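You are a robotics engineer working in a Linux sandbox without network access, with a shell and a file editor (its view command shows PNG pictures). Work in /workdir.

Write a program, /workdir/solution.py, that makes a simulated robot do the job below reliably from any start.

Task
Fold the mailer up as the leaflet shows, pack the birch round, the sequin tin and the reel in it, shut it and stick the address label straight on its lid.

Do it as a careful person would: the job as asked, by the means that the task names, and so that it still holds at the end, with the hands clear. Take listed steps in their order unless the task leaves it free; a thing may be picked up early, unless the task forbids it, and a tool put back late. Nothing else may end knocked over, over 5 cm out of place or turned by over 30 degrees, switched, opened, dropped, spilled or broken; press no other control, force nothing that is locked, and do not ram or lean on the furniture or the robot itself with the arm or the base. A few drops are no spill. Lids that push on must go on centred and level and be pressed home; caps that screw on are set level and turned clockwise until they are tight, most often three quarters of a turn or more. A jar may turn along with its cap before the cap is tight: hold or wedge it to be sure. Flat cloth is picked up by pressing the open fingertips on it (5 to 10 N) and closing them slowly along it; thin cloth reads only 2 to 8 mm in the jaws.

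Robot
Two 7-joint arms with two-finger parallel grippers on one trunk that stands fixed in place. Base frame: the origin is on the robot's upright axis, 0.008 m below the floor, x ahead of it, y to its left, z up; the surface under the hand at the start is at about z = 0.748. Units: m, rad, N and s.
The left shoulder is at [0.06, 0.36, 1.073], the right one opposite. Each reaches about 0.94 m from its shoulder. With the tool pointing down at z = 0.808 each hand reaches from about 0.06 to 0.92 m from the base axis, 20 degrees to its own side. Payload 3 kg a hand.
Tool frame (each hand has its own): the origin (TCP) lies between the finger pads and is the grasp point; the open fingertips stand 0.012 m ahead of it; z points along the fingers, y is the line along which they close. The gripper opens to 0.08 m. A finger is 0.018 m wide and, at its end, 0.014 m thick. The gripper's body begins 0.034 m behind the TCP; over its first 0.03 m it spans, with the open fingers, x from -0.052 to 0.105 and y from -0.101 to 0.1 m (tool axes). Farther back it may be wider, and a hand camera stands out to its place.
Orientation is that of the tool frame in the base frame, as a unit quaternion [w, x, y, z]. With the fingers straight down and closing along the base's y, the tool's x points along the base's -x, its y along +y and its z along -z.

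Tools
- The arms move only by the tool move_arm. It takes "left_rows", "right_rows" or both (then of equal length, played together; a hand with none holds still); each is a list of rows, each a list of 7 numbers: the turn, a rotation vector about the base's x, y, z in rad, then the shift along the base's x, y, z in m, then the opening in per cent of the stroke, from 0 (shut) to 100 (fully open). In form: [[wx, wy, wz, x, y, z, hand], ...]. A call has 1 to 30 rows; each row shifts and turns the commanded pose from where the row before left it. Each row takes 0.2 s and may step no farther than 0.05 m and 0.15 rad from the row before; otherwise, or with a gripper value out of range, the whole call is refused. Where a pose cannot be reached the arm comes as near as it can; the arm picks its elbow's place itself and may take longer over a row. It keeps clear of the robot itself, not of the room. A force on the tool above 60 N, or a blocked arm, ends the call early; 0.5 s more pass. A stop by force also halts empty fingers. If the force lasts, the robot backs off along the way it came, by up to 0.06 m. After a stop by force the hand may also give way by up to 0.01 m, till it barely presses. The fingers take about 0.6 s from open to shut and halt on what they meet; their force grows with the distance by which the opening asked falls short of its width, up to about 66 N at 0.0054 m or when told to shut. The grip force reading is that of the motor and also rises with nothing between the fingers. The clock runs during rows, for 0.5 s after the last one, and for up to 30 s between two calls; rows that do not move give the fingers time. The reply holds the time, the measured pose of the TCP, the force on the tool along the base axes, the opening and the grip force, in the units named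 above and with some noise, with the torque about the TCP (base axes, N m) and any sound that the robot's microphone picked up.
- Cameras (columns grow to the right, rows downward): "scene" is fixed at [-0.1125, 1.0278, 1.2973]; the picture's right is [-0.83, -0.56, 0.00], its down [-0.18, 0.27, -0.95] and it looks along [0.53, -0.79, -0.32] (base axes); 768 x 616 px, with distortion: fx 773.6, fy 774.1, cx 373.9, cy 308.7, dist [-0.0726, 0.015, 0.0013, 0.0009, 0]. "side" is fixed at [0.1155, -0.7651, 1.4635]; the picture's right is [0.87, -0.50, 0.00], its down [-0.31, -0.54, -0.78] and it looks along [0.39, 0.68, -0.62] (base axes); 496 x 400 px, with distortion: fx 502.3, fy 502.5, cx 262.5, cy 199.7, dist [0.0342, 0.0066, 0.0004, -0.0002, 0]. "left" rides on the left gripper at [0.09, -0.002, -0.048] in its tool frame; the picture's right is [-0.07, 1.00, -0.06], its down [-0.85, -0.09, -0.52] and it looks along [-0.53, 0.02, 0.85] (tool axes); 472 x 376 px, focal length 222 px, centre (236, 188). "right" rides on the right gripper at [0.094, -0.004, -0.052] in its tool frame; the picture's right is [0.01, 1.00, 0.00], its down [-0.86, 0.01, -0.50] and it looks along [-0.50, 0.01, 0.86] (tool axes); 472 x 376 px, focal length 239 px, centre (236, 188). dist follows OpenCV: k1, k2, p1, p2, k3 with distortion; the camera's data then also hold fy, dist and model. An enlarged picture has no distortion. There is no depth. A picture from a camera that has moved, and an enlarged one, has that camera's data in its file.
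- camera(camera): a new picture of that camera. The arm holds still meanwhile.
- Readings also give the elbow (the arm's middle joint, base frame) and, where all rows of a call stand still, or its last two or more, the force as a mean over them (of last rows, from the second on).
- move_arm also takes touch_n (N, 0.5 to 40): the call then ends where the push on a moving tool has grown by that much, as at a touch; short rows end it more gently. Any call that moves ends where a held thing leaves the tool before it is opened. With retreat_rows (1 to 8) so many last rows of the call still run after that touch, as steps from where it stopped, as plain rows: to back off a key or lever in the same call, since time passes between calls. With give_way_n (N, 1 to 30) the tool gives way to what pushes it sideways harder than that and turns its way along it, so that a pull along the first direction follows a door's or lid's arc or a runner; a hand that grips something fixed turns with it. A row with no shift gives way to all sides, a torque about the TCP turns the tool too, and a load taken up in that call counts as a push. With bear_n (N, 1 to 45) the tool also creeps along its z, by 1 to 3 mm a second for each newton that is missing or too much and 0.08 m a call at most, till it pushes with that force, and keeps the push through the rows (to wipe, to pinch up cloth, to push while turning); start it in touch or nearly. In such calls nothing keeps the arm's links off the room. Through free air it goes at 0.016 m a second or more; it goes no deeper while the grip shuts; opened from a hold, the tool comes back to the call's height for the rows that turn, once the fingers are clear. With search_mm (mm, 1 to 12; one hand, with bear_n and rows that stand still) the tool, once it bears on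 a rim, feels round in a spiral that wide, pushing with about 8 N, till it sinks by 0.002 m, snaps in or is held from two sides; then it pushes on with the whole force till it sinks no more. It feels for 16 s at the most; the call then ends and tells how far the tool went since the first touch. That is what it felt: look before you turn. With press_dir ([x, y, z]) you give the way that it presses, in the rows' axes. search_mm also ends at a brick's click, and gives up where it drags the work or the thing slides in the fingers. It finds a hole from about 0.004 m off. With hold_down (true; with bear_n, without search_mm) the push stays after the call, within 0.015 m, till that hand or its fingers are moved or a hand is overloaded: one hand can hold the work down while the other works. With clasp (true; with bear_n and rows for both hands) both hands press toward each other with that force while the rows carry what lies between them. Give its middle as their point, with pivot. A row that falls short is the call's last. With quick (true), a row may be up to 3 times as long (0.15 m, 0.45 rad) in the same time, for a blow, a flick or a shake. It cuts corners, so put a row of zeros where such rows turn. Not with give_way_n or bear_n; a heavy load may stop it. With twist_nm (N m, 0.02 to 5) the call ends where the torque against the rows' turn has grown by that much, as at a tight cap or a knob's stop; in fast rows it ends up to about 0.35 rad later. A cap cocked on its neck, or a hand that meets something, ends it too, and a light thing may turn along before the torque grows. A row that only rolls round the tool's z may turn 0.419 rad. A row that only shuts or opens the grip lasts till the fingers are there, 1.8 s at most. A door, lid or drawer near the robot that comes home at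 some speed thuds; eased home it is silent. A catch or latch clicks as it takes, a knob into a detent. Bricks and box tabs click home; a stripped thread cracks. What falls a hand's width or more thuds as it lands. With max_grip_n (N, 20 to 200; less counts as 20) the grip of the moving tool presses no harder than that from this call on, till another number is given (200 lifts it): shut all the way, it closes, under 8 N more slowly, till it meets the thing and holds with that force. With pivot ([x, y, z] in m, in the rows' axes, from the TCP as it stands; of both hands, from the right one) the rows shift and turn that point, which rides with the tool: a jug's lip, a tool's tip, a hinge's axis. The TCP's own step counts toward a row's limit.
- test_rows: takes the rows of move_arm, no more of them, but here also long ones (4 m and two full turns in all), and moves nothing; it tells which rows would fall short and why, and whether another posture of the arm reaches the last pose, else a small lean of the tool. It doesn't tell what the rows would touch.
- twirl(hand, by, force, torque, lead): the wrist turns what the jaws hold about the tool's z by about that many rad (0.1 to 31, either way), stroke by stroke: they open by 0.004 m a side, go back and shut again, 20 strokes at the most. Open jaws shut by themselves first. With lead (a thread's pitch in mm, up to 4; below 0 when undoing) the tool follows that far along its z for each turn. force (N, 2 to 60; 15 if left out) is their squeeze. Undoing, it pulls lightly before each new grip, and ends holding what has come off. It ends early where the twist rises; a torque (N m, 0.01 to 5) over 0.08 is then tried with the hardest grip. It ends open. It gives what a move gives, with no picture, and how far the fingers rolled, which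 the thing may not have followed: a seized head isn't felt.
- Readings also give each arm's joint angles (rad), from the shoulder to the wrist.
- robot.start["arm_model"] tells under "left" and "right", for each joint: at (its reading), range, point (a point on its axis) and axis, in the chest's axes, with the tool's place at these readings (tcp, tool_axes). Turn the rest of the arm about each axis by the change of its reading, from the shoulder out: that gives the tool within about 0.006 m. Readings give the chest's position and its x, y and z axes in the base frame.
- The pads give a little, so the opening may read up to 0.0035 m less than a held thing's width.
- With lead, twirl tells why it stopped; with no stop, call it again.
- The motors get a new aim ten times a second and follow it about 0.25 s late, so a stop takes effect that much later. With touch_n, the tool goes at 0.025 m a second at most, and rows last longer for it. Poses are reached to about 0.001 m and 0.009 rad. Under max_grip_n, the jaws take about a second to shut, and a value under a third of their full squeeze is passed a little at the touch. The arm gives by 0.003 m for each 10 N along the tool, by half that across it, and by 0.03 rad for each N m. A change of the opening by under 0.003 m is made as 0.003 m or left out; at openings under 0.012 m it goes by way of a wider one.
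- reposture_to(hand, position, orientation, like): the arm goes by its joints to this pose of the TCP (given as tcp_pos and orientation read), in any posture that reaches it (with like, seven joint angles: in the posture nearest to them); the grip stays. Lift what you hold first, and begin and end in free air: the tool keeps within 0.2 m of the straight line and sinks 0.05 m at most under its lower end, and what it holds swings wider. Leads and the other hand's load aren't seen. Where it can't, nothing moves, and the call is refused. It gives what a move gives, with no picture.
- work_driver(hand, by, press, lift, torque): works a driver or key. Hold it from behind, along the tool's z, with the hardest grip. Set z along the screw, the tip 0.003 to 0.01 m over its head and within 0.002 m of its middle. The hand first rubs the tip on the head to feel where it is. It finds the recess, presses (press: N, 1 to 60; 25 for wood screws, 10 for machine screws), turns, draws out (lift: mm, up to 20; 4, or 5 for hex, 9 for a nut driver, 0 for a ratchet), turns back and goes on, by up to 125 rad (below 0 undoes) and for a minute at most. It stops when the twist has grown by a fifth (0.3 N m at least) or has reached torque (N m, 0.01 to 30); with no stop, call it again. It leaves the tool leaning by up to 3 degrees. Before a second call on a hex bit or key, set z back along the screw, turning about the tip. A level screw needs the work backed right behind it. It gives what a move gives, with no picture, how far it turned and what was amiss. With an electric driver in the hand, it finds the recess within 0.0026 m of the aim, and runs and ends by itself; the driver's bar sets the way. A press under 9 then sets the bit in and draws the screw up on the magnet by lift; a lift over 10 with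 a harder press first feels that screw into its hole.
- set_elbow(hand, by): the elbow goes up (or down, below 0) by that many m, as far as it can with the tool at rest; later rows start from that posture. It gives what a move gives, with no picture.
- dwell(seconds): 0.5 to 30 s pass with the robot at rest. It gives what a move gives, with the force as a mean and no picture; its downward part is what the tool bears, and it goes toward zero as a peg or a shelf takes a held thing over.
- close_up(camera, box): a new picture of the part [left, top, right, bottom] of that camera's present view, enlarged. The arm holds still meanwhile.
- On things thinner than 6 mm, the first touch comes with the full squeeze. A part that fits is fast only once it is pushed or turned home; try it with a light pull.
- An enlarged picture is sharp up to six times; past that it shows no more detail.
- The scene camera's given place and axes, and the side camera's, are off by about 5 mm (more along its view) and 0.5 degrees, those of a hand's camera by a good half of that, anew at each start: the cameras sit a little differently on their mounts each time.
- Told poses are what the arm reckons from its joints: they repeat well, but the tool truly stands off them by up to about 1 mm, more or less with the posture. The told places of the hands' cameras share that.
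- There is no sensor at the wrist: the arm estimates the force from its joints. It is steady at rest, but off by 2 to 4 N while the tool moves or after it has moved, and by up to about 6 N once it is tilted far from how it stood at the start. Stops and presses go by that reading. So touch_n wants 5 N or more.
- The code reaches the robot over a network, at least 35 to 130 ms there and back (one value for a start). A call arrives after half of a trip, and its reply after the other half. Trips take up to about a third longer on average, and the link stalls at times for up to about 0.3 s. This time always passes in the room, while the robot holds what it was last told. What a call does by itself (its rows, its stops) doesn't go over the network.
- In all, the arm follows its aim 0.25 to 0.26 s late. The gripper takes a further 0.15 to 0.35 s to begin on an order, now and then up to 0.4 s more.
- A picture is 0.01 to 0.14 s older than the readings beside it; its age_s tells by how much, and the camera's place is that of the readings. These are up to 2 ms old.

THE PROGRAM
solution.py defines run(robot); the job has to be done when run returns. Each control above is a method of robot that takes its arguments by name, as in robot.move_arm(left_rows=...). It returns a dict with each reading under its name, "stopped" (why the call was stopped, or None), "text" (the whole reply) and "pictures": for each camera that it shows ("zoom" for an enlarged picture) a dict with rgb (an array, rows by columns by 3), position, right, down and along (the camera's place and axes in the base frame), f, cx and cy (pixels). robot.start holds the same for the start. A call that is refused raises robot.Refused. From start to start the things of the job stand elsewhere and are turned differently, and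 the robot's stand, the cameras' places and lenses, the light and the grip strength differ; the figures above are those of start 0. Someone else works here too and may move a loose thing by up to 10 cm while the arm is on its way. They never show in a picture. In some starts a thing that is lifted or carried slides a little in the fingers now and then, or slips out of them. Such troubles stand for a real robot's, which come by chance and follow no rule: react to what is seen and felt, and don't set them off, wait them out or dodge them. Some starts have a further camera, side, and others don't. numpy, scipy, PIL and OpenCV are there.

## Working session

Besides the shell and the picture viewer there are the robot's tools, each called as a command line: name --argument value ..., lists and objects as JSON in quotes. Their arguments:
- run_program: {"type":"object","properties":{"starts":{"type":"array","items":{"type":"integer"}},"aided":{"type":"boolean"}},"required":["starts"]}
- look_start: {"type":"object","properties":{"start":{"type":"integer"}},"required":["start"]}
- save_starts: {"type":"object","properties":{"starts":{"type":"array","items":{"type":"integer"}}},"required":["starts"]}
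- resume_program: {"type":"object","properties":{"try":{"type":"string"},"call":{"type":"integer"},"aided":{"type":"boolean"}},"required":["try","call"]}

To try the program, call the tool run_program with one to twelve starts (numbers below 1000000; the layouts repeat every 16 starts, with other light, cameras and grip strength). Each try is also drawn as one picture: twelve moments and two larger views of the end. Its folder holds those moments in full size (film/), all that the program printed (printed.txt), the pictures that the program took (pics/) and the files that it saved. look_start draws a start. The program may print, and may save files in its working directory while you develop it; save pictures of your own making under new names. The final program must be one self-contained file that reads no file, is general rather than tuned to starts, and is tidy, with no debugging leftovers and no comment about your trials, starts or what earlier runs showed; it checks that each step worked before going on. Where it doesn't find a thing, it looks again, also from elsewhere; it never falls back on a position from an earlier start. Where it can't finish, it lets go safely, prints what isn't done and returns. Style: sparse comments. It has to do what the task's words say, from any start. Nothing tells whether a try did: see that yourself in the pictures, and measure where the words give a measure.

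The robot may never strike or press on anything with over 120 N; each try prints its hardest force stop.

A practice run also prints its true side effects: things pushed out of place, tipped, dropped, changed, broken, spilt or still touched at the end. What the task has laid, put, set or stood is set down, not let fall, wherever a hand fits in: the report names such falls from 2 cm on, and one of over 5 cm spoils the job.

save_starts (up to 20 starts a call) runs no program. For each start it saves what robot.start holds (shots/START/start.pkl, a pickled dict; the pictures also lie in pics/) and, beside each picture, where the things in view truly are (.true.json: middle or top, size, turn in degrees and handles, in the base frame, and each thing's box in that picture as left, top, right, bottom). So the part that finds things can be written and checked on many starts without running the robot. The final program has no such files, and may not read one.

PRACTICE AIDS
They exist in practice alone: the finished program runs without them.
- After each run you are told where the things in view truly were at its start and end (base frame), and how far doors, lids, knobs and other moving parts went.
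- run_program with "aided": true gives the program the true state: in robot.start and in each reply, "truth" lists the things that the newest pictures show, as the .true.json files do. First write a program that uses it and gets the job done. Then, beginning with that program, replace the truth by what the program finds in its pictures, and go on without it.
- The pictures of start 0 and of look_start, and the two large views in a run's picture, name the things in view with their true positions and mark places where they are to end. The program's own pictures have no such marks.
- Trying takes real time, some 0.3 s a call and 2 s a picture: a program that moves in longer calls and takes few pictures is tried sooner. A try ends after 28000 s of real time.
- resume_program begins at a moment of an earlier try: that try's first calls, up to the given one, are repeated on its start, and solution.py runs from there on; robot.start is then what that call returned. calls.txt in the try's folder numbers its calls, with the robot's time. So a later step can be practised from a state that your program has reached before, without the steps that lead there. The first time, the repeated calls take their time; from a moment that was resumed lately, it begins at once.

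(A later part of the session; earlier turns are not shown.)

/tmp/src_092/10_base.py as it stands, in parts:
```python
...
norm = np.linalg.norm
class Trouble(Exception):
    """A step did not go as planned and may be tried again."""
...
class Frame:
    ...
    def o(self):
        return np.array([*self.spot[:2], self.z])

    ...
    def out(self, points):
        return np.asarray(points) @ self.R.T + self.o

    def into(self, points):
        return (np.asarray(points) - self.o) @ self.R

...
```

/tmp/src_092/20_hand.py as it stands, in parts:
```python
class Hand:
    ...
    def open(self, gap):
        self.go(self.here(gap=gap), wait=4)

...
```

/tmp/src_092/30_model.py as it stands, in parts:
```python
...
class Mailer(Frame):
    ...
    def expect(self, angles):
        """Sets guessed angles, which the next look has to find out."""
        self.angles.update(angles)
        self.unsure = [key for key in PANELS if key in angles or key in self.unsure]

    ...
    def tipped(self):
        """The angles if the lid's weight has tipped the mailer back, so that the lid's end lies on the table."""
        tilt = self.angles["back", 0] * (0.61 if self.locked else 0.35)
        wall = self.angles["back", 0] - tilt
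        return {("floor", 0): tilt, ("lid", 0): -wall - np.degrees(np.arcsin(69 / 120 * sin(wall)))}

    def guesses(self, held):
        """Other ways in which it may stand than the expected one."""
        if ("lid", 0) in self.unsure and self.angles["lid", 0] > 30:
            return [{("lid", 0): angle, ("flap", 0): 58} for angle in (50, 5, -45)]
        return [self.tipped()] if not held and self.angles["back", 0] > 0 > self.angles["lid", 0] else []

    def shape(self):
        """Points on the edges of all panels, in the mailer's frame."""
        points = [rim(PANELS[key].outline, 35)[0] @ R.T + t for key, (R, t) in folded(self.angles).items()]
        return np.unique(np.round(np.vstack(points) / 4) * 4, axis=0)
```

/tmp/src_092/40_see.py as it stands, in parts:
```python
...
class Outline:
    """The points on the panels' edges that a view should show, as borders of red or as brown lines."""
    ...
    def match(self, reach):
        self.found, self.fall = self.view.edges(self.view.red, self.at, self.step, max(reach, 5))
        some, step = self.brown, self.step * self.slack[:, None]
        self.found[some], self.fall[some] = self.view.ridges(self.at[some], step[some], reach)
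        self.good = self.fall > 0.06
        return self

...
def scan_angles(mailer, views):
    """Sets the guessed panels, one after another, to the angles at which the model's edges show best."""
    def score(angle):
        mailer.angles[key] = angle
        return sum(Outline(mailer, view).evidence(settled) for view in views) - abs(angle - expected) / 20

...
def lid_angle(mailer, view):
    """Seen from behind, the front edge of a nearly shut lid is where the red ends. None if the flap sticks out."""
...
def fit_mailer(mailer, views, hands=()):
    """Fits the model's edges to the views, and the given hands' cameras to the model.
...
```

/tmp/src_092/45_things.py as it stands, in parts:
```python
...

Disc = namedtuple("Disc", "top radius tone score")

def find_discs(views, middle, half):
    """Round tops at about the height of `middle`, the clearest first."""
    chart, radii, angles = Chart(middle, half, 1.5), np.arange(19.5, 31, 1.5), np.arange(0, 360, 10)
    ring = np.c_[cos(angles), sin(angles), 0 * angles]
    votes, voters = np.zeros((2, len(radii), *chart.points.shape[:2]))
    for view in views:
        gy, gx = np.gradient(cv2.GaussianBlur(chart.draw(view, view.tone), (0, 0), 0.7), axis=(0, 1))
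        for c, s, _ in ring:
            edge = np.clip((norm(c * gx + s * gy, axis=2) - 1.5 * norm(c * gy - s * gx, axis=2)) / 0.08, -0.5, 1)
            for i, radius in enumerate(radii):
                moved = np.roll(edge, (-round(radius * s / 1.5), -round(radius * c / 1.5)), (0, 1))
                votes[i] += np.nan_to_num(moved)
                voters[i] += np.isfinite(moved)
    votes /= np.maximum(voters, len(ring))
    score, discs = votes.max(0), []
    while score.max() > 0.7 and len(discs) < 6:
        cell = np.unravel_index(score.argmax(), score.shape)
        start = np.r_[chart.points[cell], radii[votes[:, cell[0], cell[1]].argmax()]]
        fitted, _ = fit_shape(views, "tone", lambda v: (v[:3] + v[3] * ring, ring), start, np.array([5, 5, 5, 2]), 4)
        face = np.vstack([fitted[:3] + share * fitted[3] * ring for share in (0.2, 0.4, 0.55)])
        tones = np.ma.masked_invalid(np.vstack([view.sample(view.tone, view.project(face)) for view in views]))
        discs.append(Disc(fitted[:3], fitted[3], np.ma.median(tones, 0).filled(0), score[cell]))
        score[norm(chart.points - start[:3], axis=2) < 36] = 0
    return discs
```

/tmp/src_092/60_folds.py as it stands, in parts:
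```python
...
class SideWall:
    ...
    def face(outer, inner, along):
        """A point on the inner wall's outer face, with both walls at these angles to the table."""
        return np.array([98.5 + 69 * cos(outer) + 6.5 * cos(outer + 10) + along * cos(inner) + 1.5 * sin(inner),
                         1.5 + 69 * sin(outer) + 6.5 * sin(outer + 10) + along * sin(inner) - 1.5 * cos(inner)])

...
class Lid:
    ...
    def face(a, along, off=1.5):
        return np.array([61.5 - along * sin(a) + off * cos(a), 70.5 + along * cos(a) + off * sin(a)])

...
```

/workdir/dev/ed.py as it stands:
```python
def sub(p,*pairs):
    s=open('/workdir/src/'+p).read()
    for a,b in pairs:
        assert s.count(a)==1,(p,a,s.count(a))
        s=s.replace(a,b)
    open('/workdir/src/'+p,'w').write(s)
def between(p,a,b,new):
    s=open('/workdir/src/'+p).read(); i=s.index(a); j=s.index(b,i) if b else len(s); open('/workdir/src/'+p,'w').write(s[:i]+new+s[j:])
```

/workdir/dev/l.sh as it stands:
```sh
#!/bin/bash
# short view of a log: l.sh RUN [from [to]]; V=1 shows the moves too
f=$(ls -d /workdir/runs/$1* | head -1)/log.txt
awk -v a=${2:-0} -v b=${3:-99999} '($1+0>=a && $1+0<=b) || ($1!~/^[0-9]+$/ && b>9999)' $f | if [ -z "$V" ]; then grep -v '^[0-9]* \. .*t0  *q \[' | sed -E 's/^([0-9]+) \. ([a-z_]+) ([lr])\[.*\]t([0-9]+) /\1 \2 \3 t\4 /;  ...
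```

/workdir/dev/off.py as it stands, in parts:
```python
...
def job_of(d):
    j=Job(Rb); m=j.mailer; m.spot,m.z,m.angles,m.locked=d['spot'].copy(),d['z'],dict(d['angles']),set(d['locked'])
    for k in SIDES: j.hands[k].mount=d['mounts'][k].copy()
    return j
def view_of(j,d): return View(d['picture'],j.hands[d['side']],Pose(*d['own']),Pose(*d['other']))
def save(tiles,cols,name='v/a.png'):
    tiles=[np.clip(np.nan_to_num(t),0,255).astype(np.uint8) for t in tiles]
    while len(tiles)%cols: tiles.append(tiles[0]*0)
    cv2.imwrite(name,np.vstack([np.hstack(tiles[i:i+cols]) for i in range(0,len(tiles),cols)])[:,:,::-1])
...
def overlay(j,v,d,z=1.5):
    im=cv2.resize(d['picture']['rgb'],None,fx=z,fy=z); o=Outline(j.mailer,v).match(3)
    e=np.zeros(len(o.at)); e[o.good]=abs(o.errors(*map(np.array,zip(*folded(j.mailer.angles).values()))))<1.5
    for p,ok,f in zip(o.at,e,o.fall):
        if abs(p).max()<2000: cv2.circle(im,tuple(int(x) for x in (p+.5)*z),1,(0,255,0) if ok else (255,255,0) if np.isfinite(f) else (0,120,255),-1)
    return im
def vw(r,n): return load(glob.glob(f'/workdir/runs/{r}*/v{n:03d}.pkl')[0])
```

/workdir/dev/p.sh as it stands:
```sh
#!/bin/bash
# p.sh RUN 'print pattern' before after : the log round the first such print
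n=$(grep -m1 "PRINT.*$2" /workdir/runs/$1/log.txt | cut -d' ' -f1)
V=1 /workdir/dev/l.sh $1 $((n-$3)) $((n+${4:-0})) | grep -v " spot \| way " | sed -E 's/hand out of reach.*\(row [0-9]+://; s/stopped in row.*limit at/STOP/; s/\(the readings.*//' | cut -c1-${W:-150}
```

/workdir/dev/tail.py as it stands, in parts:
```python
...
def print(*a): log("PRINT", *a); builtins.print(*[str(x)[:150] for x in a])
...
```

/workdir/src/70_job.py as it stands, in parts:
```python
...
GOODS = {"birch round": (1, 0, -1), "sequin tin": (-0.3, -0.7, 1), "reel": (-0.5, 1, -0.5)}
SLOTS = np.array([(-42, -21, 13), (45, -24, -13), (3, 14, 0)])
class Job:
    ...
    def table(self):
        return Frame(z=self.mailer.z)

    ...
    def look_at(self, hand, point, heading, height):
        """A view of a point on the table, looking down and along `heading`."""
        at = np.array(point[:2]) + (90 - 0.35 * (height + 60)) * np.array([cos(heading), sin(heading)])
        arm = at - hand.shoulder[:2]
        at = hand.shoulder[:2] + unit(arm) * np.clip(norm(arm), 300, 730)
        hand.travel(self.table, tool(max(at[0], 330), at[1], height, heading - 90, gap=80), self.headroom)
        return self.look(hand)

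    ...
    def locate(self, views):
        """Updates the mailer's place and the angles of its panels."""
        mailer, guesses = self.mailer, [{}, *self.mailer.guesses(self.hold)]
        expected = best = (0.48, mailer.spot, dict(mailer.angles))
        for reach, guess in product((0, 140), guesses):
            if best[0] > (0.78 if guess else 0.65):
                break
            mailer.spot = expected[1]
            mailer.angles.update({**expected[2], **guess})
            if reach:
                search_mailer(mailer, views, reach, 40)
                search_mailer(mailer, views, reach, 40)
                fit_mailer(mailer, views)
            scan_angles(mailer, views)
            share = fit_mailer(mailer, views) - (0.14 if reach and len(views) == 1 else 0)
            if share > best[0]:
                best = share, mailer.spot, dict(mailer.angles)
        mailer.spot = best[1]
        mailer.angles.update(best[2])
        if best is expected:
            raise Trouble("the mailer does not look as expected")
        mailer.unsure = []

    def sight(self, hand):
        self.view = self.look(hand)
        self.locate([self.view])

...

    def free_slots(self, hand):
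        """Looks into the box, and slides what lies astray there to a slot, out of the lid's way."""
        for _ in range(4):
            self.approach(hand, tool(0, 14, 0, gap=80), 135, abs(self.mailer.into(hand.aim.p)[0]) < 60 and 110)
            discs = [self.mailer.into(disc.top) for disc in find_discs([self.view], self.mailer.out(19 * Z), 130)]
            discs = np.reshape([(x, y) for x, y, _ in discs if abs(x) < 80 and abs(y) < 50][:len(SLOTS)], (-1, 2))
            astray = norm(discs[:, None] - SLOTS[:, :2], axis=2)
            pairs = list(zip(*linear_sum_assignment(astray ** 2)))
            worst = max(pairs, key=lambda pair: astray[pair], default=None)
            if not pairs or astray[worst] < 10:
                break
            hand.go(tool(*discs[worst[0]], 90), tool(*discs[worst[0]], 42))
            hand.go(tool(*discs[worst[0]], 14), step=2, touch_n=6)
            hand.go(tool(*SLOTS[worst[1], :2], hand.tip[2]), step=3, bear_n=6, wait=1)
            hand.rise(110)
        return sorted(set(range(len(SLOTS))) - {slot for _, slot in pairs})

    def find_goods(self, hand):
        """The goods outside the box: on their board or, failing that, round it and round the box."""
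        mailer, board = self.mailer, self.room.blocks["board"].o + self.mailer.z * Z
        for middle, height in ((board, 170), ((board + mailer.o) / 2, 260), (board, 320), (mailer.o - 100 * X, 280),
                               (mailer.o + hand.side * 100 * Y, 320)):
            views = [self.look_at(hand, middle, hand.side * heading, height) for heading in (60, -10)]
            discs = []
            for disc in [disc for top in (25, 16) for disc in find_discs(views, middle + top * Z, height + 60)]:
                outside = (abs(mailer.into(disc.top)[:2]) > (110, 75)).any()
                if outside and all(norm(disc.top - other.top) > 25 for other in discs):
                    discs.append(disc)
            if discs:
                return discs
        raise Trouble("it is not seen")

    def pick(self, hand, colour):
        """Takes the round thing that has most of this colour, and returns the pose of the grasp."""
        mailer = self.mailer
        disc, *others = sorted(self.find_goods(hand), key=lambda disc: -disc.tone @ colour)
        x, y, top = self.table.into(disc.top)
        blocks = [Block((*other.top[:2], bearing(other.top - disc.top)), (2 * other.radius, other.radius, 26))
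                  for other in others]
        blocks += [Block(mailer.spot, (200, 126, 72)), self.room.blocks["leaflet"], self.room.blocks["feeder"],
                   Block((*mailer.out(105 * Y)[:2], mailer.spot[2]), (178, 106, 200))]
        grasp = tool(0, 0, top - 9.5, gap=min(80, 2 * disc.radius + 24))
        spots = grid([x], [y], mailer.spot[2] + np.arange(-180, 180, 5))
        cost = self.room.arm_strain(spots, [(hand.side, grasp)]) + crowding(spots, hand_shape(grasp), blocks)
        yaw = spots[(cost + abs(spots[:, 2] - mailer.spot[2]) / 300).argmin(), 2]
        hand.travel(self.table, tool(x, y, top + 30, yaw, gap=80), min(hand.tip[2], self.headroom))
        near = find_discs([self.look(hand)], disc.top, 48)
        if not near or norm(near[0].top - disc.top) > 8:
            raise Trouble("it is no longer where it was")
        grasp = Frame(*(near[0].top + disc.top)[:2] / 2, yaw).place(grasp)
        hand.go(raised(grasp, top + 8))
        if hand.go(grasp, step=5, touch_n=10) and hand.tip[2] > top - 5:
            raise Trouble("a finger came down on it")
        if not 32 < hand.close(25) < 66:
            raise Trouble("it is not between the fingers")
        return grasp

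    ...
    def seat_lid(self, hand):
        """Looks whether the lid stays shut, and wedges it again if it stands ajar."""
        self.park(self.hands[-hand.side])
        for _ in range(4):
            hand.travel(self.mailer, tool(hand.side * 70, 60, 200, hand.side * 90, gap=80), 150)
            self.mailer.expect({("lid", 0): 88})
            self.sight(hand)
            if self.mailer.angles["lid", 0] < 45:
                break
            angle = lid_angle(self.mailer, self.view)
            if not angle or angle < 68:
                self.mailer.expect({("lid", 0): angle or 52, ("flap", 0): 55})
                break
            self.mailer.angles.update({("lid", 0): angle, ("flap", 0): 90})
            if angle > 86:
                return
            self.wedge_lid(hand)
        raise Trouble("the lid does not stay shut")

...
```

```bash
cd /workdir; W=190 dev/p.sh 092_start147 'does not stay shut' 32 12; echo; W=190 dev/p.sh 092_start147 'creasing the flap' 4 1; W=190 dev/p.sh 092_start147 'creasing the inner' 4 1; cat dev/off.py
```

```text
414 . carry l[3.6 13.4 45.1] F[3 0 1] w43.7 M[451 51 -95]t0
415 . carry l[3.6 14.3 25.2] F[4 -2 0] w43.7 M[451 50 -95]t0
416 . open l[3.9 14. 25.6] F[3 0 3] w52.8 M[451 50 -95]t0
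417 . carry l[2.9 13. 109.9] F[1 -1 -1] w52.8 M[451 50 -95]t0
418 . travel l[0. 13.8 134.2] F[3 -2 1] w79.8 M[451 50 -95]t0
419 fit 0.91 err [0.9 -0.4 -0.1] LWT:90/83 LIW:90/96 RLW:93/89
420 . approach l[-0.3 13.6 135.1] F[2 -1 0] w79.8 M[451 50 -95]t0
420 discs | s1.00 r22 sequ [-1.2 -0.6 0. ] | s1.00 r23 reel [-0.8 -0.9 1.4] | s1.00 r25 birc [0.1 -0.6 0.1]
420 == shutting the lid cpu 88
421 . rise l[465.5 49.1 239.7] F[-2 -2 -2] w79.8 M[451 50 -95]t0
422 . travel l[399.6 389. 239.2] F[-1 -2 0] w79.8 M[451 50 -95]t0
423 . reposture l[400.3 389.2 239.8] F[-2 -2 1] w79.8 M[451 50 -95]t0
424 . travel r[101.5 -1.9 241.2] F[1 1 0] w72.5 M[451 50 -95]t0
425 . travel r[101.7 -1.3 126.8] F[-2 2 1] w72.5 M[451 50 -95]t0
426 fit 0.74 err [0.8 0.7 -0.2] RLW:93/89
426 fit 0.02 err [0.2 -0.5 -0.2] L:-54/-50 RLW:93/89
427 . approach r[101.8 -2.2 128. ] F[-1 3 0] w72.5 M[451 50 -95]t0
428 . take r[102.2 -2.6 75.8] F[-1 1 1] w72.5 M[451 50 -95]t0
429 . bear r[101.3 -2.8 70. ] F[0 -3 34] w72.5 M[451 50 -95]t0
430 . travel l[-10. 19.9 250.5] F[4 -2 2] w79.8 M[451 50 -95]t0
431 fit 0.89 err [0.6 -0.4 -0.4] RLW:92/89
432 . approach l[-10.1 19.8 250.6] F[1 -1 2] w79.8 M[452 50 -95]t0
433 . shut l[-10.2 134.3 149.9] F[2 -3 1] w79.8 M[452 50 -95]t0 L=-55 TF=77
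434 . shut l[-9.9 -33.5 149.1] F[2 -3 1] w79.8 M[452 50 -95]t0 L=40 TF=63
435 . squeeze l[-10.5 -20.7 116.7] F[4 1 2] w46.8 M[451 50 -95]t0 L=48 TF=114
436 . squeeze l[-10.4 -32.2 94.3] F[2 -6 6] w48.1 M[451 50 -95]t0 L=64 TF=109
437 . squeeze l[-10.4 -31.8 94.2] F[2 -3 5] w56.2 M[451 50 -95]t0 TF=105
438 . shut l[-10.2 -56.7 80.9] F[2 0 2] w79.8 M[451 50 -95]t0 L=82 TF=96
439 . wedge l[-10.2 -57.1 69.2] F[2 -1 3] w79.8 M[452 50 -95]t0 L=92 TF=88
440 . wedge l[-10. -59.3 68.9] F[4 3 5] w80.1 M[452 50 -95]t0
441 . rise l[-10.3 -61.6 146.4] F[3 -2 1] w79.8 M[452 50 -95]t0
442 . rise r[101. -1.9 148. ] F[-1 1 0] w72.5 M[452 50 -95]t0
443 . travel r[398.7 -291.3 240.6] F[0 1 1] w72.5 M[452 50 -95]t0
444 . rise l[-10.5 -61.3 150.4] F[3 -2 0] w79.8 M[452 50 -95]t0
445 . travel l[-70.8 60. 200. ] F[3 -1 2] w79.8 M[452 50 -95]t0
446 fit 0.65 err [2. -1.6 0.1] L:85/91 LWT:90/83 LIW:90/96
446 fit 0.64 err [2.1 -1.6 0.1] L:85/91 TF:58/89 LWT:90/83 LIW:90/96
446 fit 0.76 err [-0.8 -1.6 -0.1] L:4/91 TF:64/89 LWT:90/83 LIW:90/96
446 fit 0.52 err [-0.7 -1.6 -0. ] L:-8/91 TF:81/89 LWT:90/83 LIW:90/96
446 PRINT shutting the lid: the lid does not stay shut
448 . loosen l[-71.4 60.4 201. ] F[2 -2 3] w79.8 M[452 50 -95]t0
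449 . rise l[-71. 60. 239.4] F[4 -3 0] w79.8 M[452 50 -95]t0
453 . rise l[517.3 114.1 247.1] F[-2 -2 0] w79.8 M[452 50 -95]t0
454 . travel l[401.4 388. 247.2] F[0 -3 1] w79.8 M[452 50 -95]t0
455 . travel l[400.2 388.1 240. ] F[-2 -1 1] w79.8 M[452 50 -95]t0
456 . rise l[401. 387.9 247.2] F[-1 -3 1] w79.8 M[452 50 -95]t0
457 . travel l[440.8 123.9 259.9] F[-1 -1 2] w79.8 M[452 50 -95]t0

61 . travel l[-71.3 105.6 125.3] F[2 -3 -2] w80.1 M[369 12 -85]t0
62 fit 0.83 err [0.4 -0.3 0.1] 
63 . approach l[-72.1 105.6 125.3] F[2 -2 -1] w80.1 M[369 12 -85]t0
64 . take l[-72.2 105.8 8.8] F[3 -3 2] w80.1 M[369 12 -85]t0
65 . bear l[-72.6 105.3 5.1] F[1 0 0] w80.1 M[368 13 -85]t0 STOP 60 N 
65 PRINT creasing the flap: STOP 60 N 
135 . travel r[258.4 0.1 124.7] F[1 1 1] w0.0 M[369 14 -85]t0
136 fit 0.75 err [0.6 -0.9 -0.7] 
137 . approach r[259.3 0. 124.9] F[1 2 0] w0.0 M[369 14 -85]t0
138 . lift r[260. 0.1 6.6] F[0 0 1] w0.0 M[369 14 -85]t0
139 . lift r[258.8 0.4 0.5] F[0 -1 1] w0.3 M[369 14 -85]t0 STOP 60 N 
139 PRINT creasing the inner: STOP 60 N 
# offline access to the program's parts and to saved views
import sys,glob,pickle,time,json,os
exec("".join(open(f).read() for f in sorted(glob.glob('/workdir/src/*.py'))))
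np.set_printoptions(precision=1, suppress=True, linewidth=220)
class Rb: start=pickle.load(open('/workdir/shots/0/start.pkl','rb'))
def load(f):
    d=pickle.load(open(f,'rb')); d['picture']['rgb']=cv2.imdecode(d['picture']['rgb'],1); d['file']=f; return d
def job_of(d):
    j=Job(Rb); m=j.mailer; m.spot,m.z,m.angles,m.locked=d['spot'].copy(),d['z'],dict(d['angles']),set(d['locked'])
    for k in SIDES: j.hands[k].mount=d['mounts'][k].copy()
    return j
def view_of(j,d): return View(d['picture'],j.hands[d['side']],Pose(*d['own']),Pose(*d['other']))
def save(tiles,cols,name='v/a.png'):
    tiles=[np.clip(np.nan_to_num(t),0,255).astype(np.uint8) for t in tiles]
    while len(tiles)%cols: tiles.append(tiles[0]*0)
    cv2.imwrite(name,np.vstack([np.hstack(tiles[i:i+cols]) for i in range(0,len(tiles),cols)])[:,:,::-1])
NAMES = {("front", 0): "front wall", ("back", 0): "back wall", ("lid", 0): "lid", ("flap", 0): "tuck flap"}
for _k, _s in ((-1, "left"), (1, "right")):
    for _a, _b in (("front ear", "front ear"), ("back ear", "back ear"), ("wing", "lid wing"), ("outer", "outer wall"), ("strip", "wall top"), ("inner", "inner wall")):
        NAMES[_a, _k] = f"{_s} {_b}"
AB = {k: "".join(w[0] for w in n.split()).upper() for k, n in NAMES.items()}
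def tang(d): return {k: d['truth']["mailer " + n]["now"] for k, n in NAMES.items() if "mailer " + n in d['truth']}
def tspot(d,n='mailer'): t=d['truth'][n]; return np.array([t["centre"][0]*1e3,t["centre"][1]*1e3,t["yaw"]])
def set_true(j,d): j.mailer.angles.update(tang(d)); j.mailer.spot=tspot(d)
def overlay(j,v,d,z=1.5):
    im=cv2.resize(d['picture']['rgb'],None,fx=z,fy=z); o=Outline(j.mailer,v).match(3)
    e=np.zeros(len(o.at)); e[o.good]=abs(o.errors(*map(np.array,zip(*folded(j.mailer.angles).values()))))<1.5
    for p,ok,f in zip(o.at,e,o.fall):
        if abs(p).max()<2000: cv2.circle(im,tuple(int(x) for x in (p+.5)*z),1,(0,255,0) if ok else (255,255,0) if np.isfinite(f) else (0,120,255),-1)
    return im
def vw(r,n): return load(glob.glob(f'/workdir/runs/{r}*/v{n:03d}.pkl')[0])
```

```bash
cd /workdir; cat > /tmp/t1.py <<'E'
exec(open('dev/off.py').read())
d=vw('092_start147',446); T=[]
for lid,flap in ((88,90),(5,58)):
    j=job_of(d); v=view_of(j,d); j.mailer.expect({("lid",0):lid,("flap",0):flap}); scan_angles(j.mailer,[v]); print(fit_mailer(j.mailer,[v]), j.mailer.angles["lid",0], lid_angle(j.mailer,v)); o=Outline(j.mailer,v).match(3); print(np.isfinite(o.fall).sum(), o.good.sum()); T.append(overlay(j,v,d,1.5))
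save(T,2)
E
python3 /tmp/t1.py; V=1 dev/l.sh 092_start147 457 475 | cut -c1-170
```

```text
0.6460176991150443 85.157999090646 90.0
110 84
0.7590361445783133 4.001684499404819 92.0
83 67
457 . travel l[440.8 123.9 259.9] F[-1 -1 2] w79.8 M[452 50 -95]t0
459 . travel l[399.7 388.7 247.5] F[-1 -1 2] w79.8 M[452 50 -95]t0
460 . travel l[399.8 388.6 240.5] F[-3 -2 2] w79.8 M[452 50 -95]t0
461 . rise r[398.8 -290.6 246.7] F[0 -1 1] w72.5 M[452 50 -95]t0
462 . travel r[430.3 -26.5 260. ] F[0 0 1] w80.1 M[452 50 -95]t0
463 fit 0.29 err [-2. -0.5 0.2] L:4/91 TF:64/89 RLW:92/89
463 fit 0.29 err [-2.2 -0.9 0.2] L:4/91 TF:64/89 RLW:92/89
463 fit 0.28 err [-2. -0.5 0.1] L:4/91 TF:64/89 RLW:92/89
463 PRINT shutting the lid: the mailer does not look as expected
468 . travel r[400.5 -292.1 246.9] F[1 0 2] w80.1 M[452 50 -95]t0
469 . travel r[400.5 -292.5 240.7] F[0 0 2] w80.1 M[452 50 -95]t0
470 . rise l[400. 388.6 246.5] F[-1 -2 2] w79.8 M[452 50 -95]t0
471 . travel l[440.4 123.7 259.9] F[-4 -2 2] w79.8 M[452 50 -95]t0
473 . travel l[400.7 388.7 247.5] F[-1 -2 0] w79.8 M[452 50 -95]t0
474 . travel l[400.3 388.9 240.7] F[-2 -2 3] w79.8 M[452 50 -95]t0
475 . rise r[400.1 -292.1 246. ] F[-1 0 0] w80.1 M[452 50 -95]t0
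```

View /workdir/v/a.png

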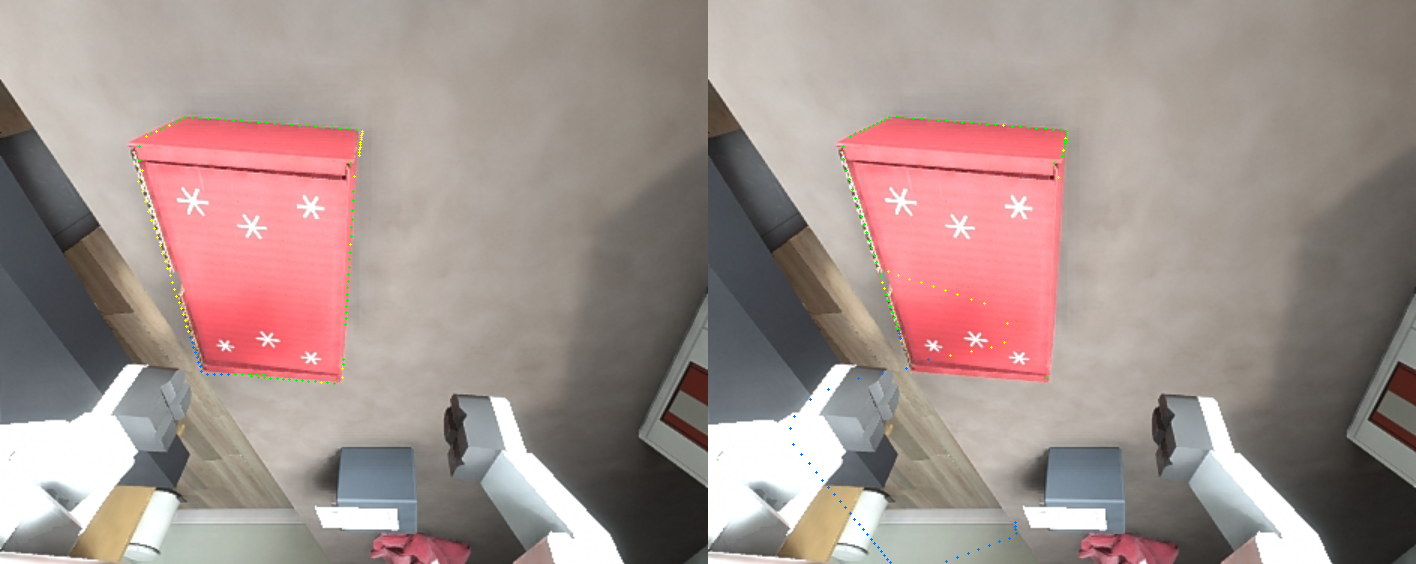

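```bash
cd /workdir; W=200 dev/p.sh 092_start148 'packing the sequin' 8 42; grep -h "left the tool" runs/092_*/log.txt | grep -v squeeze | cut -c1-170
```

```text
332 . travel l[569.3 341.3 170.5] F[-1 0 0] w80.0 M[480 2 -90]t0
333 . travel l[568.8 340.5 57.7] F[-1 -1 0] w80.0 M[480 2 -90]t0
334 discs | s1.00 r22 sequ [-4.7 0.3 4.4]
335 . pick l[567.9 341.7 36.9] F[-1 0 -1] w70.1 M[480 2 -90]t0
336 . pick l[568.6 342.1 19.6] F[-1 -1 0] w70.1 M[480 2 -90]t0
337 . close l[568.6 342.1 19.6] F[-1 -1 0] w44.2 M[480 2 -90]t0
338 . carry l[568. 342.4 49.4] F[0 0 -2] w44.2 M[480 2 -90]t0
339 . rise l[-339.7 87. 94.5] F[1 0 1] w44.2 M[480 2 -90]t0
340 . carry l[-91.7 -29.7 95.7] F[1 -1 -1] w20.5 M[480 2 -90]t0 stopped in row 16 (left hand): the held thing left the tool; the commanded pose is now the measured one
340 PRINT packing the sequin tin: stopped in row 16 (left hand): the held thing left the tool; the commanded pose is now the measured one
342 . loosen l[-91.8 -29.7 96. ] F[1 -1 -1] w15.0 M[480 2 -90]t0
343 . rise l[-91.6 -29.9 239.8] F[1 -1 0] w15.0 M[480 2 -90]t0
347 . rise l[451.1 94. 243.3] F[-2 -1 0] w15.0 M[480 2 -90]t0
348 . travel l[399.7 342.5 242.9] F[-1 -1 0] w15.0 M[480 2 -90]t0
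349 . travel l[400. 342.6 240.1] F[-1 -1 1] w15.0 M[480 2 -90]t0
350 . reposture l[400.3 342.5 239.7] F[-1 -2 0] w15.0 M[480 2 -90]t0
351 . rise l[400.1 342.3 243.3] F[-2 -2 0] w15.0 M[480 2 -90]t0
352 . travel l[464.5 76.9 260.4] F[0 0 0] w80.0 M[480 2 -90]t0
354 . travel l[400.6 343.2 242.8] F[-1 -2 1] w80.0 M[480 2 -90]t0
355 . travel l[400.4 342.9 239.5] F[-1 -1 1] w80.0 M[480 2 -90]t0
356 . rise r[399.9 -339.6 242.6] F[0 -1 0] w19.8 M[480 2 -90]t0
357 . travel r[464.2 -73.2 260.7] F[0 0 -1] w79.7 M[480 2 -90]t0
358 fit 0.90 err [0.3 -0.1 0.1] 
359 . travel r[399.6 -338.6 243.3] F[0 1 1] w79.7 M[480 2 -90]t0
360 . travel r[399.5 -338.4 240.1] F[-1 0 2] w79.7 M[480 2 -90]t0
361 . rise l[-341.2 -79.6 242.8] F[1 -1 0] w80.0 M[480 2 -90]t0
362 . travel l[0.4 14.3 243.4] F[0 -2 0] w80.0 M[480 2 -90]t0
363 . travel l[0.6 14.5 135.2] F[0 -2 0] w80.0 M[480 2 -90]t0
364 fit 0.93 err [0.4 -0.2 -0.1] 
365 . approach l[-0.5 14.1 135. ] F[1 -2 0] w80.0 M[480 2 -90]t0
365 discs | s1.00 r25 birc [0.1 -1. 1.2]
366 . rise l[495.4 2.3 242.8] F[-1 0 0] w80.0 M[480 2 -90]t0
367 . travel l[591.5 311.2 243.1] F[0 -2 0] w80.0 M[480 2 -90]t0
368 . travel l[592.2 310.5 169.6] F[0 -1 0] w80.0 M[480 2 -90]t0
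370 . rise l[591.6 310.7 243.3] F[0 -2 -2] w80.0 M[480 2 -90]t0
371 . travel l[597.6 321. 243.6] F[-1 -1 0] w80.0 M[480 2 -90]t0
372 . travel l[597.9 320.8 170.5] F[-1 -1 -1] w80.0 M[480 2 -90]t0
373 discs | s1.00 r21 sequ [4.6 12.5 8.9] | s1.00 r25 reel [0.5 0.4 0. ]
373 discs | s1.00 r22 sequ [0.3 2. -0.5] | s0.97 r25 reel [0.4 0.3 -0.9]
374 . travel l[458.8 156.9 170.5] F[0 1 0] w80.0 M[480 2 -90]t0
375 . travel l[458.4 157.3 53.7] F[-1 -1 1] w80.0 M[480 2 -90]t0
376 discs | s1.00 r20 sequ [-0.5 9.1 8.1]
377 . pick l[456.7 156.1 32.1] F[-1 -1 2] w66.2 M[480 2 -90]t0
378 . pick l[457.1 155.5 15. ] F[-1 1 -1] w66.2 M[480 2 -90]t0
379 . close l[457. 155.5 14.6] F[-1 1 -1] w0.0 M[480 2 -90]t0
379 PRINT packing the sequin tin: it is not between the fingers
381 . loosen l[-153.6 -23.6 14.6] F[-1 -1 -1] w15.0 M[480 2 -90]t0
382 . rise l[-153.5 -24.5 240.7] F[2 -2 -1] w15.0 M[480 2 -90]t0
304 . carry l[-41.5 -20.9  55.6] F[1 1 0] w40.6 M[518 -50 -90]t0  stopped in row 5 (left hand): the held thing left the tool; the commanded pose is now the measured one q
305 PRINT packing the birch round: stopped in row 5 (left hand): the held thing left the tool; the commanded pose is now the measured one
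340 . carry l[-91.7 -29.7  95.7] F[ 1 -1 -1] w20.5 M[480   2 -90]t0  stopped in row 16 (left hand): the held thing left the tool; the commanded pose is now the measured o
340 PRINT packing the sequin tin: stopped in row 16 (left hand): the held thing left the tool; the commanded pose is now the measured one
451 . close l[477.7 132.9  15.9] F[-1 -1  0] w14.4 M[481   0 -90]t0  stopped in row 1 (left hand): the held thing left the tool; the commanded pose is now the measured on
451 PRINT packing the sequin tin: stopped in row 1 (left hand): the held thing left the tool; the commanded pose is now the measured one
318 . carry l[451.2 339.2  42.8] F[ 0 -2  0] w41.8 M[448  -8 -95]t0  stopped in row 3 (left hand): the held thing left the tool; the commanded pose is now the measured on
319 PRINT packing the birch round: stopped in row 3 (left hand): the held thing left the tool; the commanded pose is now the measured one
```

```bash
cd /workdir; cat > /tmp/t1.py <<'E'
exec(open('dev/off.py').read())
T=[]
for n in (334,369,373,376):
    d=vw('092_start148',n); print(n,{k:d['truth']['sequin tin'].get(k) for k in('centre','tilt','size','foot_top_z','yaw')}); T.append(cv2.resize(d['picture']['rgb'],None,fx=1.5,fy=1.5))
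save(T,2)
print({n:{k:d['truth'][n].get(k) for k in('size','foot_top_z')} for n in GOODS}, d['z'])
E
python3 /tmp/t1.py; grep -n "discs\|PRINT\|close" runs/092_start148/log.txt | tail -32 | cut -c1-150
```

```text
334 {'centre': [0.571, 0.342, 0.75], 'tilt': 0, 'size': [0.046, 0.046, 0.015], 'foot_top_z': [0.742, 0.757], 'yaw': -124.0}
369 {'centre': [0.454, 0.145, 0.741], 'tilt': 0, 'size': [0.046, 0.046, 0.015], 'foot_top_z': [0.733, 0.748], 'yaw': -121.0}
373 {'centre': [0.454, 0.145, 0.741], 'tilt': 0, 'size': [0.046, 0.046, 0.015], 'foot_top_z': [0.733, 0.748], 'yaw': -121.0}
376 {'centre': [0.454, 0.145, 0.741], 'tilt': 0, 'size': [0.046, 0.046, 0.015], 'foot_top_z': [0.733, 0.748], 'yaw': -121.0}
{'birch round': {'size': [0.055, 0.055, 0.015], 'foot_top_z': [0.736, 0.751]}, 'sequin tin': {'size': [0.046, 0.046, 0.015], 'foot_top_z': [0.733, 0.748]}, 'reel': {'size': [0.049, 0.049, 0.017], 'foot_top_z': [0.742, 0.759]}} 732.900239910993
376:340 PRINT packing the sequin tin: stopped in row 16 (left hand): the held thing left the tool; the commanded pose is now the measured one
397:365   discs  | s1.00 r25 birc [ 0.1 -1.   1.2]
404:373   discs  | s1.00 r21 sequ [ 4.6 12.5  8.9] | s1.00 r25 reel [0.5 0.4 0. ]
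405:373   discs  | s1.00 r22 sequ [ 0.3  2.  -0.5] | s0.97 r25 reel [ 0.4  0.3 -0.9]
408:376   discs  | s1.00 r20 sequ [-0.5  9.1  8.1]
411:379 . close l[457.  155.5  14.6] F[-1  1 -1] w0.0 M[480   2 -90]t0  q [ 0.2  0.4  0.2  2.5 -0.4  0.2 -0.7]
412:379 PRINT packing the sequin tin: it is not between the fingers
430:401   discs  | s1.00 r26 birc [-0.2  0.   0.6]
437:409   discs  | s1.00 r21 sequ [ 2.5 14.   9.2] | s1.00 r25 reel [ 0.4  0.3 -0.6]
438:409   discs  | s1.00 r21 sequ [-1.4  3.8  0.7] | s0.99 r25 reel [ 0.3  0.2 -1.3]
441:412   discs  | s1.00 r20 sequ [-0.5  9.5  8.3]
444:415 . close l[462.3 135.4  15.8] F[-3  0  3] w0.0 M[480   1 -90]t0  q [-0.1  0.5  0.5  2.4 -0.8  0.3 -0.5]
445:415 PRINT packing the sequin tin: it is not between the fingers
463:437   discs  | s1.00 r25 birc [ 0.1 -0.5  1.1]
470:445   discs  | s1.00 r22 sequ [ 3.5 12.1  7.7] | s1.00 r25 reel [ 0.6  0.4 -0.6]
471:445   discs  | s1.00 r22 sequ [ 0.2  1.8 -1. ] | s0.96 r25 reel [ 0.5  0.2 -1.5]
474:448   discs  | s1.00 r19 sequ [1.2 6.7 6.5]
477:451 . close l[477.7 132.9  15.9] F[-1 -1  0] w14.4 M[481   0 -90]t0  stopped in row 1 (left hand): the held thing left the tool; the commanded pos
478:451 PRINT packing the sequin tin: stopped in row 1 (left hand): the held thing left the tool; the commanded pose is now the measured one
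495:472   discs  | s1.00 r25 birc [-1.   0.3  1.2]
502:480   discs  | s1.00 r21 sequ [ 2.9 12.9  8.4] | s1.00 r25 reel [ 0.7  0.2 -1.3]
503:480   discs  | s1.00 r22 sequ [-1.1  1.5 -1.2] | s1.00 r25 reel [ 0.6  0.1 -2.1]
506:483   discs  | s1.00 r20 sequ [0.  9.7 7.8]
509:486 . close l[464.1 133.4  15.7] F[ 0 -1  7] w0.0 M[481  -1 -90]t0  q [-0.1  0.5  0.5  2.4 -0.8  0.3 -0.5]
510:486 PRINT packing the sequin tin: it is not between the fingers
528:508   discs  | s1.00 r26 birc [-0.8 -0.5  1.2]
535:516   discs  | s1.00 r21 sequ [ 3.2 12.6  8.6] | s1.00 r25 reel [ 0.6  0.5 -0.1]
536:516   discs  | s1.00 r23 sequ [ 0.7  1.4 -1.1] | s0.95 r25 reel [ 0.5  0.4 -1. ]
539:519   discs  | s1.00 r19 sequ [0.8 7.1 7.4]
542:522 . close l[471.4 132.5  15.6] F[ 0 -1  4] w0.0 M[481  -1 -90]t0  q [ 0.2  0.5  0.2  2.4 -0.4  0.3 -0.8]
543:522 PRINT packing the sequin tin: it is not between the fingers
544:522 PRINT Gave up at packing the sequin tin. Not done: pack the goods, shut the lid, stick the label on.
```

View /workdir/v/a.png

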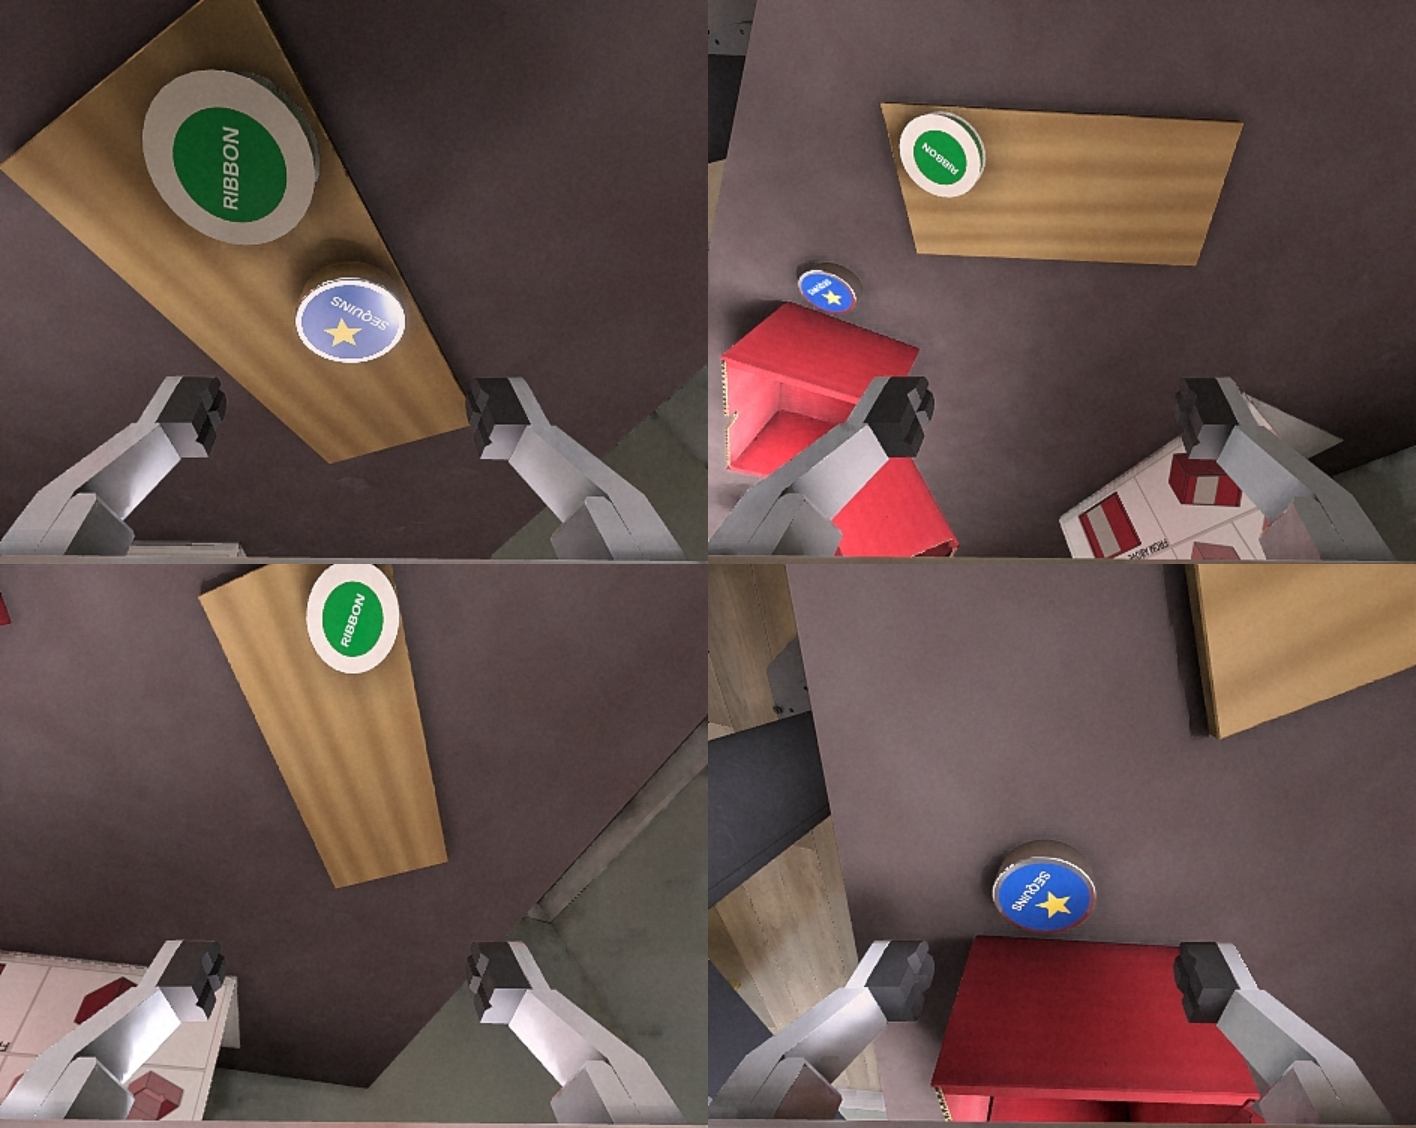

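```bash
cd /workdir; ls runs/092_start147 | grep -v '^v' ; sed -n 64,67p runs/092_start147/calls.txt | cut -c1-300; grep -c "passed its limit" runs/08[3-9]*/log.txt runs/09*/log.txt | grep -v ':0'; cat dev/ed.py
cat > /tmp/e.py <<'E'
exec(open('dev/ed.py').read())
between('30_model.py','    def guesses(self, held):','    def shape(self):','''    def guesses(self, held, overview):
        """Other ways in which it may stand than the expected one."""
        if overview and ("lid", 0) in self.unsure and self.angles["lid", 0] > 30:
            return [{("lid", 0): lid, ("flap", 0): flap} for lid, flap in ((90, 90), (50, 58), (5, 58), (-45, 58))]
        return [self.tipped()] if not held and self.angles["back", 0] > 0 > self.angles["lid", 0] else []

''')
sub('45_things.py',('"top radius tone score"','"top radius tone score sightings"'),
('''        discs.append(Disc(fitted[:3], fitted[3], np.ma.median(tones, 0).filled(0), score[cell]))
''','''        sightings = tones.count() / face.size
        discs.append(Disc(fitted[:3], fitted[3], np.ma.median(tones, 0).filled(0), score[cell], sightings))
'''))
sub('70_job.py',('self.mailer.guesses(self.hold)]','self.mailer.guesses(self.hold, len(views) > 1)]'),
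('''            discs = [self.mailer.into(disc.top) for disc in find_discs([self.view], self.mailer.out(19 * Z), 130)]
            discs = np.reshape([(x, y) for x, y, _ in discs if abs(x) < 80 and abs(y) < 50][:len(SLOTS)], (-1, 2))
''','''            discs = self.contents()
'''),
('''    def free_slots(self, hand):
''','''    def contents(self):
        """Where the latest view shows goods in the box."""
        tops = [self.mailer.into(disc.top) for disc in find_discs([self.view], self.mailer.out(19 * Z), 130)]
        return np.reshape([(x, y) for x, y, _ in tops if abs(x) < 80 and abs(y) < 50][:len(SLOTS)], (-1, 2))

    def free_slots(self, hand):
'''),
('''            self.mailer.expect({("lid", 0): 88})
            self.sight(hand)
            if self.mailer.angles["lid", 0] < 45:
                break
            angle = lid_angle(self.mailer, self.view)
''','''            self.mailer.expect({("lid", 0): 88})
            self.sight(hand)
            angle = None if len(self.contents()) else lid_angle(self.mailer, self.view)
'''),
('sorted(self.find_goods(hand), key=lambda disc: -disc.tone @ colour)','self.find_goods(hand, colour)'))
between('70_job.py','    def find_goods(self, hand):','    def pick(self, hand, colour):','''    def goods_round(self, hand, colour, place, height):
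        """The goods that lie round a place outside the box, the one with most of this colour first."""
        views, discs = [self.look_at(hand, place, hand.side * heading, height) for heading in (60, -10)], []
        for top in (25, 16):
            for disc in find_discs(views, self.table.out([*place[:2], top]), height + 60):
                outside = (abs(self.mailer.into(disc.top)[:2]) > (110, 75)).any()
                if outside and all(norm(disc.top - other.top) > 25 for other in discs):
                    discs.append(disc)
        return sorted(discs, key=lambda disc: -disc.tone @ colour)

    def find_goods(self, hand, colour):
        """Looks on the board or, failing that, round it and round the box. It takes two views to tell a height."""
        mailer, board = self.mailer.o, self.room.blocks["board"].o
        for place, height in ((board, 170), ((board + mailer) / 2, 260), (board, 320), (mailer - 100 * X, 280),
                              (mailer + hand.side * 100 * Y, 320)):
            discs = self.goods_round(hand, colour, place, height)
            if discs and (discs[0].sightings < 1.8 or height > 210):
                discs = self.goods_round(hand, colour, discs[0].top, 210)
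            if discs and discs[0].sightings > 1.4:
                return discs
        raise Trouble("it is not seen")

''')
E
python3 /tmp/e.py; grep -n "\.score" src/*.py; sed -n '/def find_goods/,/def pick/p' src/70_job.py | tail -5
```

```text
calls.txt
film
film.png
log.txt
pics
printed.txt
solution.py
states.pkl
truth.json
64 145.0 s move_arm
65 146.0 s move_arm
66 147.1 s dwell
67 148.2 s dwell
runs/083_start114/log.txt:2
runs/083_start119/log.txt:4
runs/083_start122/log.txt:2
runs/092_start147/log.txt:4
def sub(p,*pairs):
    s=open('/workdir/src/'+p).read()
    for a,b in pairs:
        assert s.count(a)==1,(p,a,s.count(a))
        s=s.replace(a,b)
    open('/workdir/src/'+p,'w').write(s)
def between(p,a,b,new):
    s=open('/workdir/src/'+p).read(); i=s.index(a); j=s.index(b,i) if b else len(s); open('/workdir/src/'+p,'w').write(s[:i]+new+s[j:])
            if discs and discs[0].sightings > 1.4:
                return discs
        raise Trouble("it is not seen")

    def pick(self, hand, colour):
```

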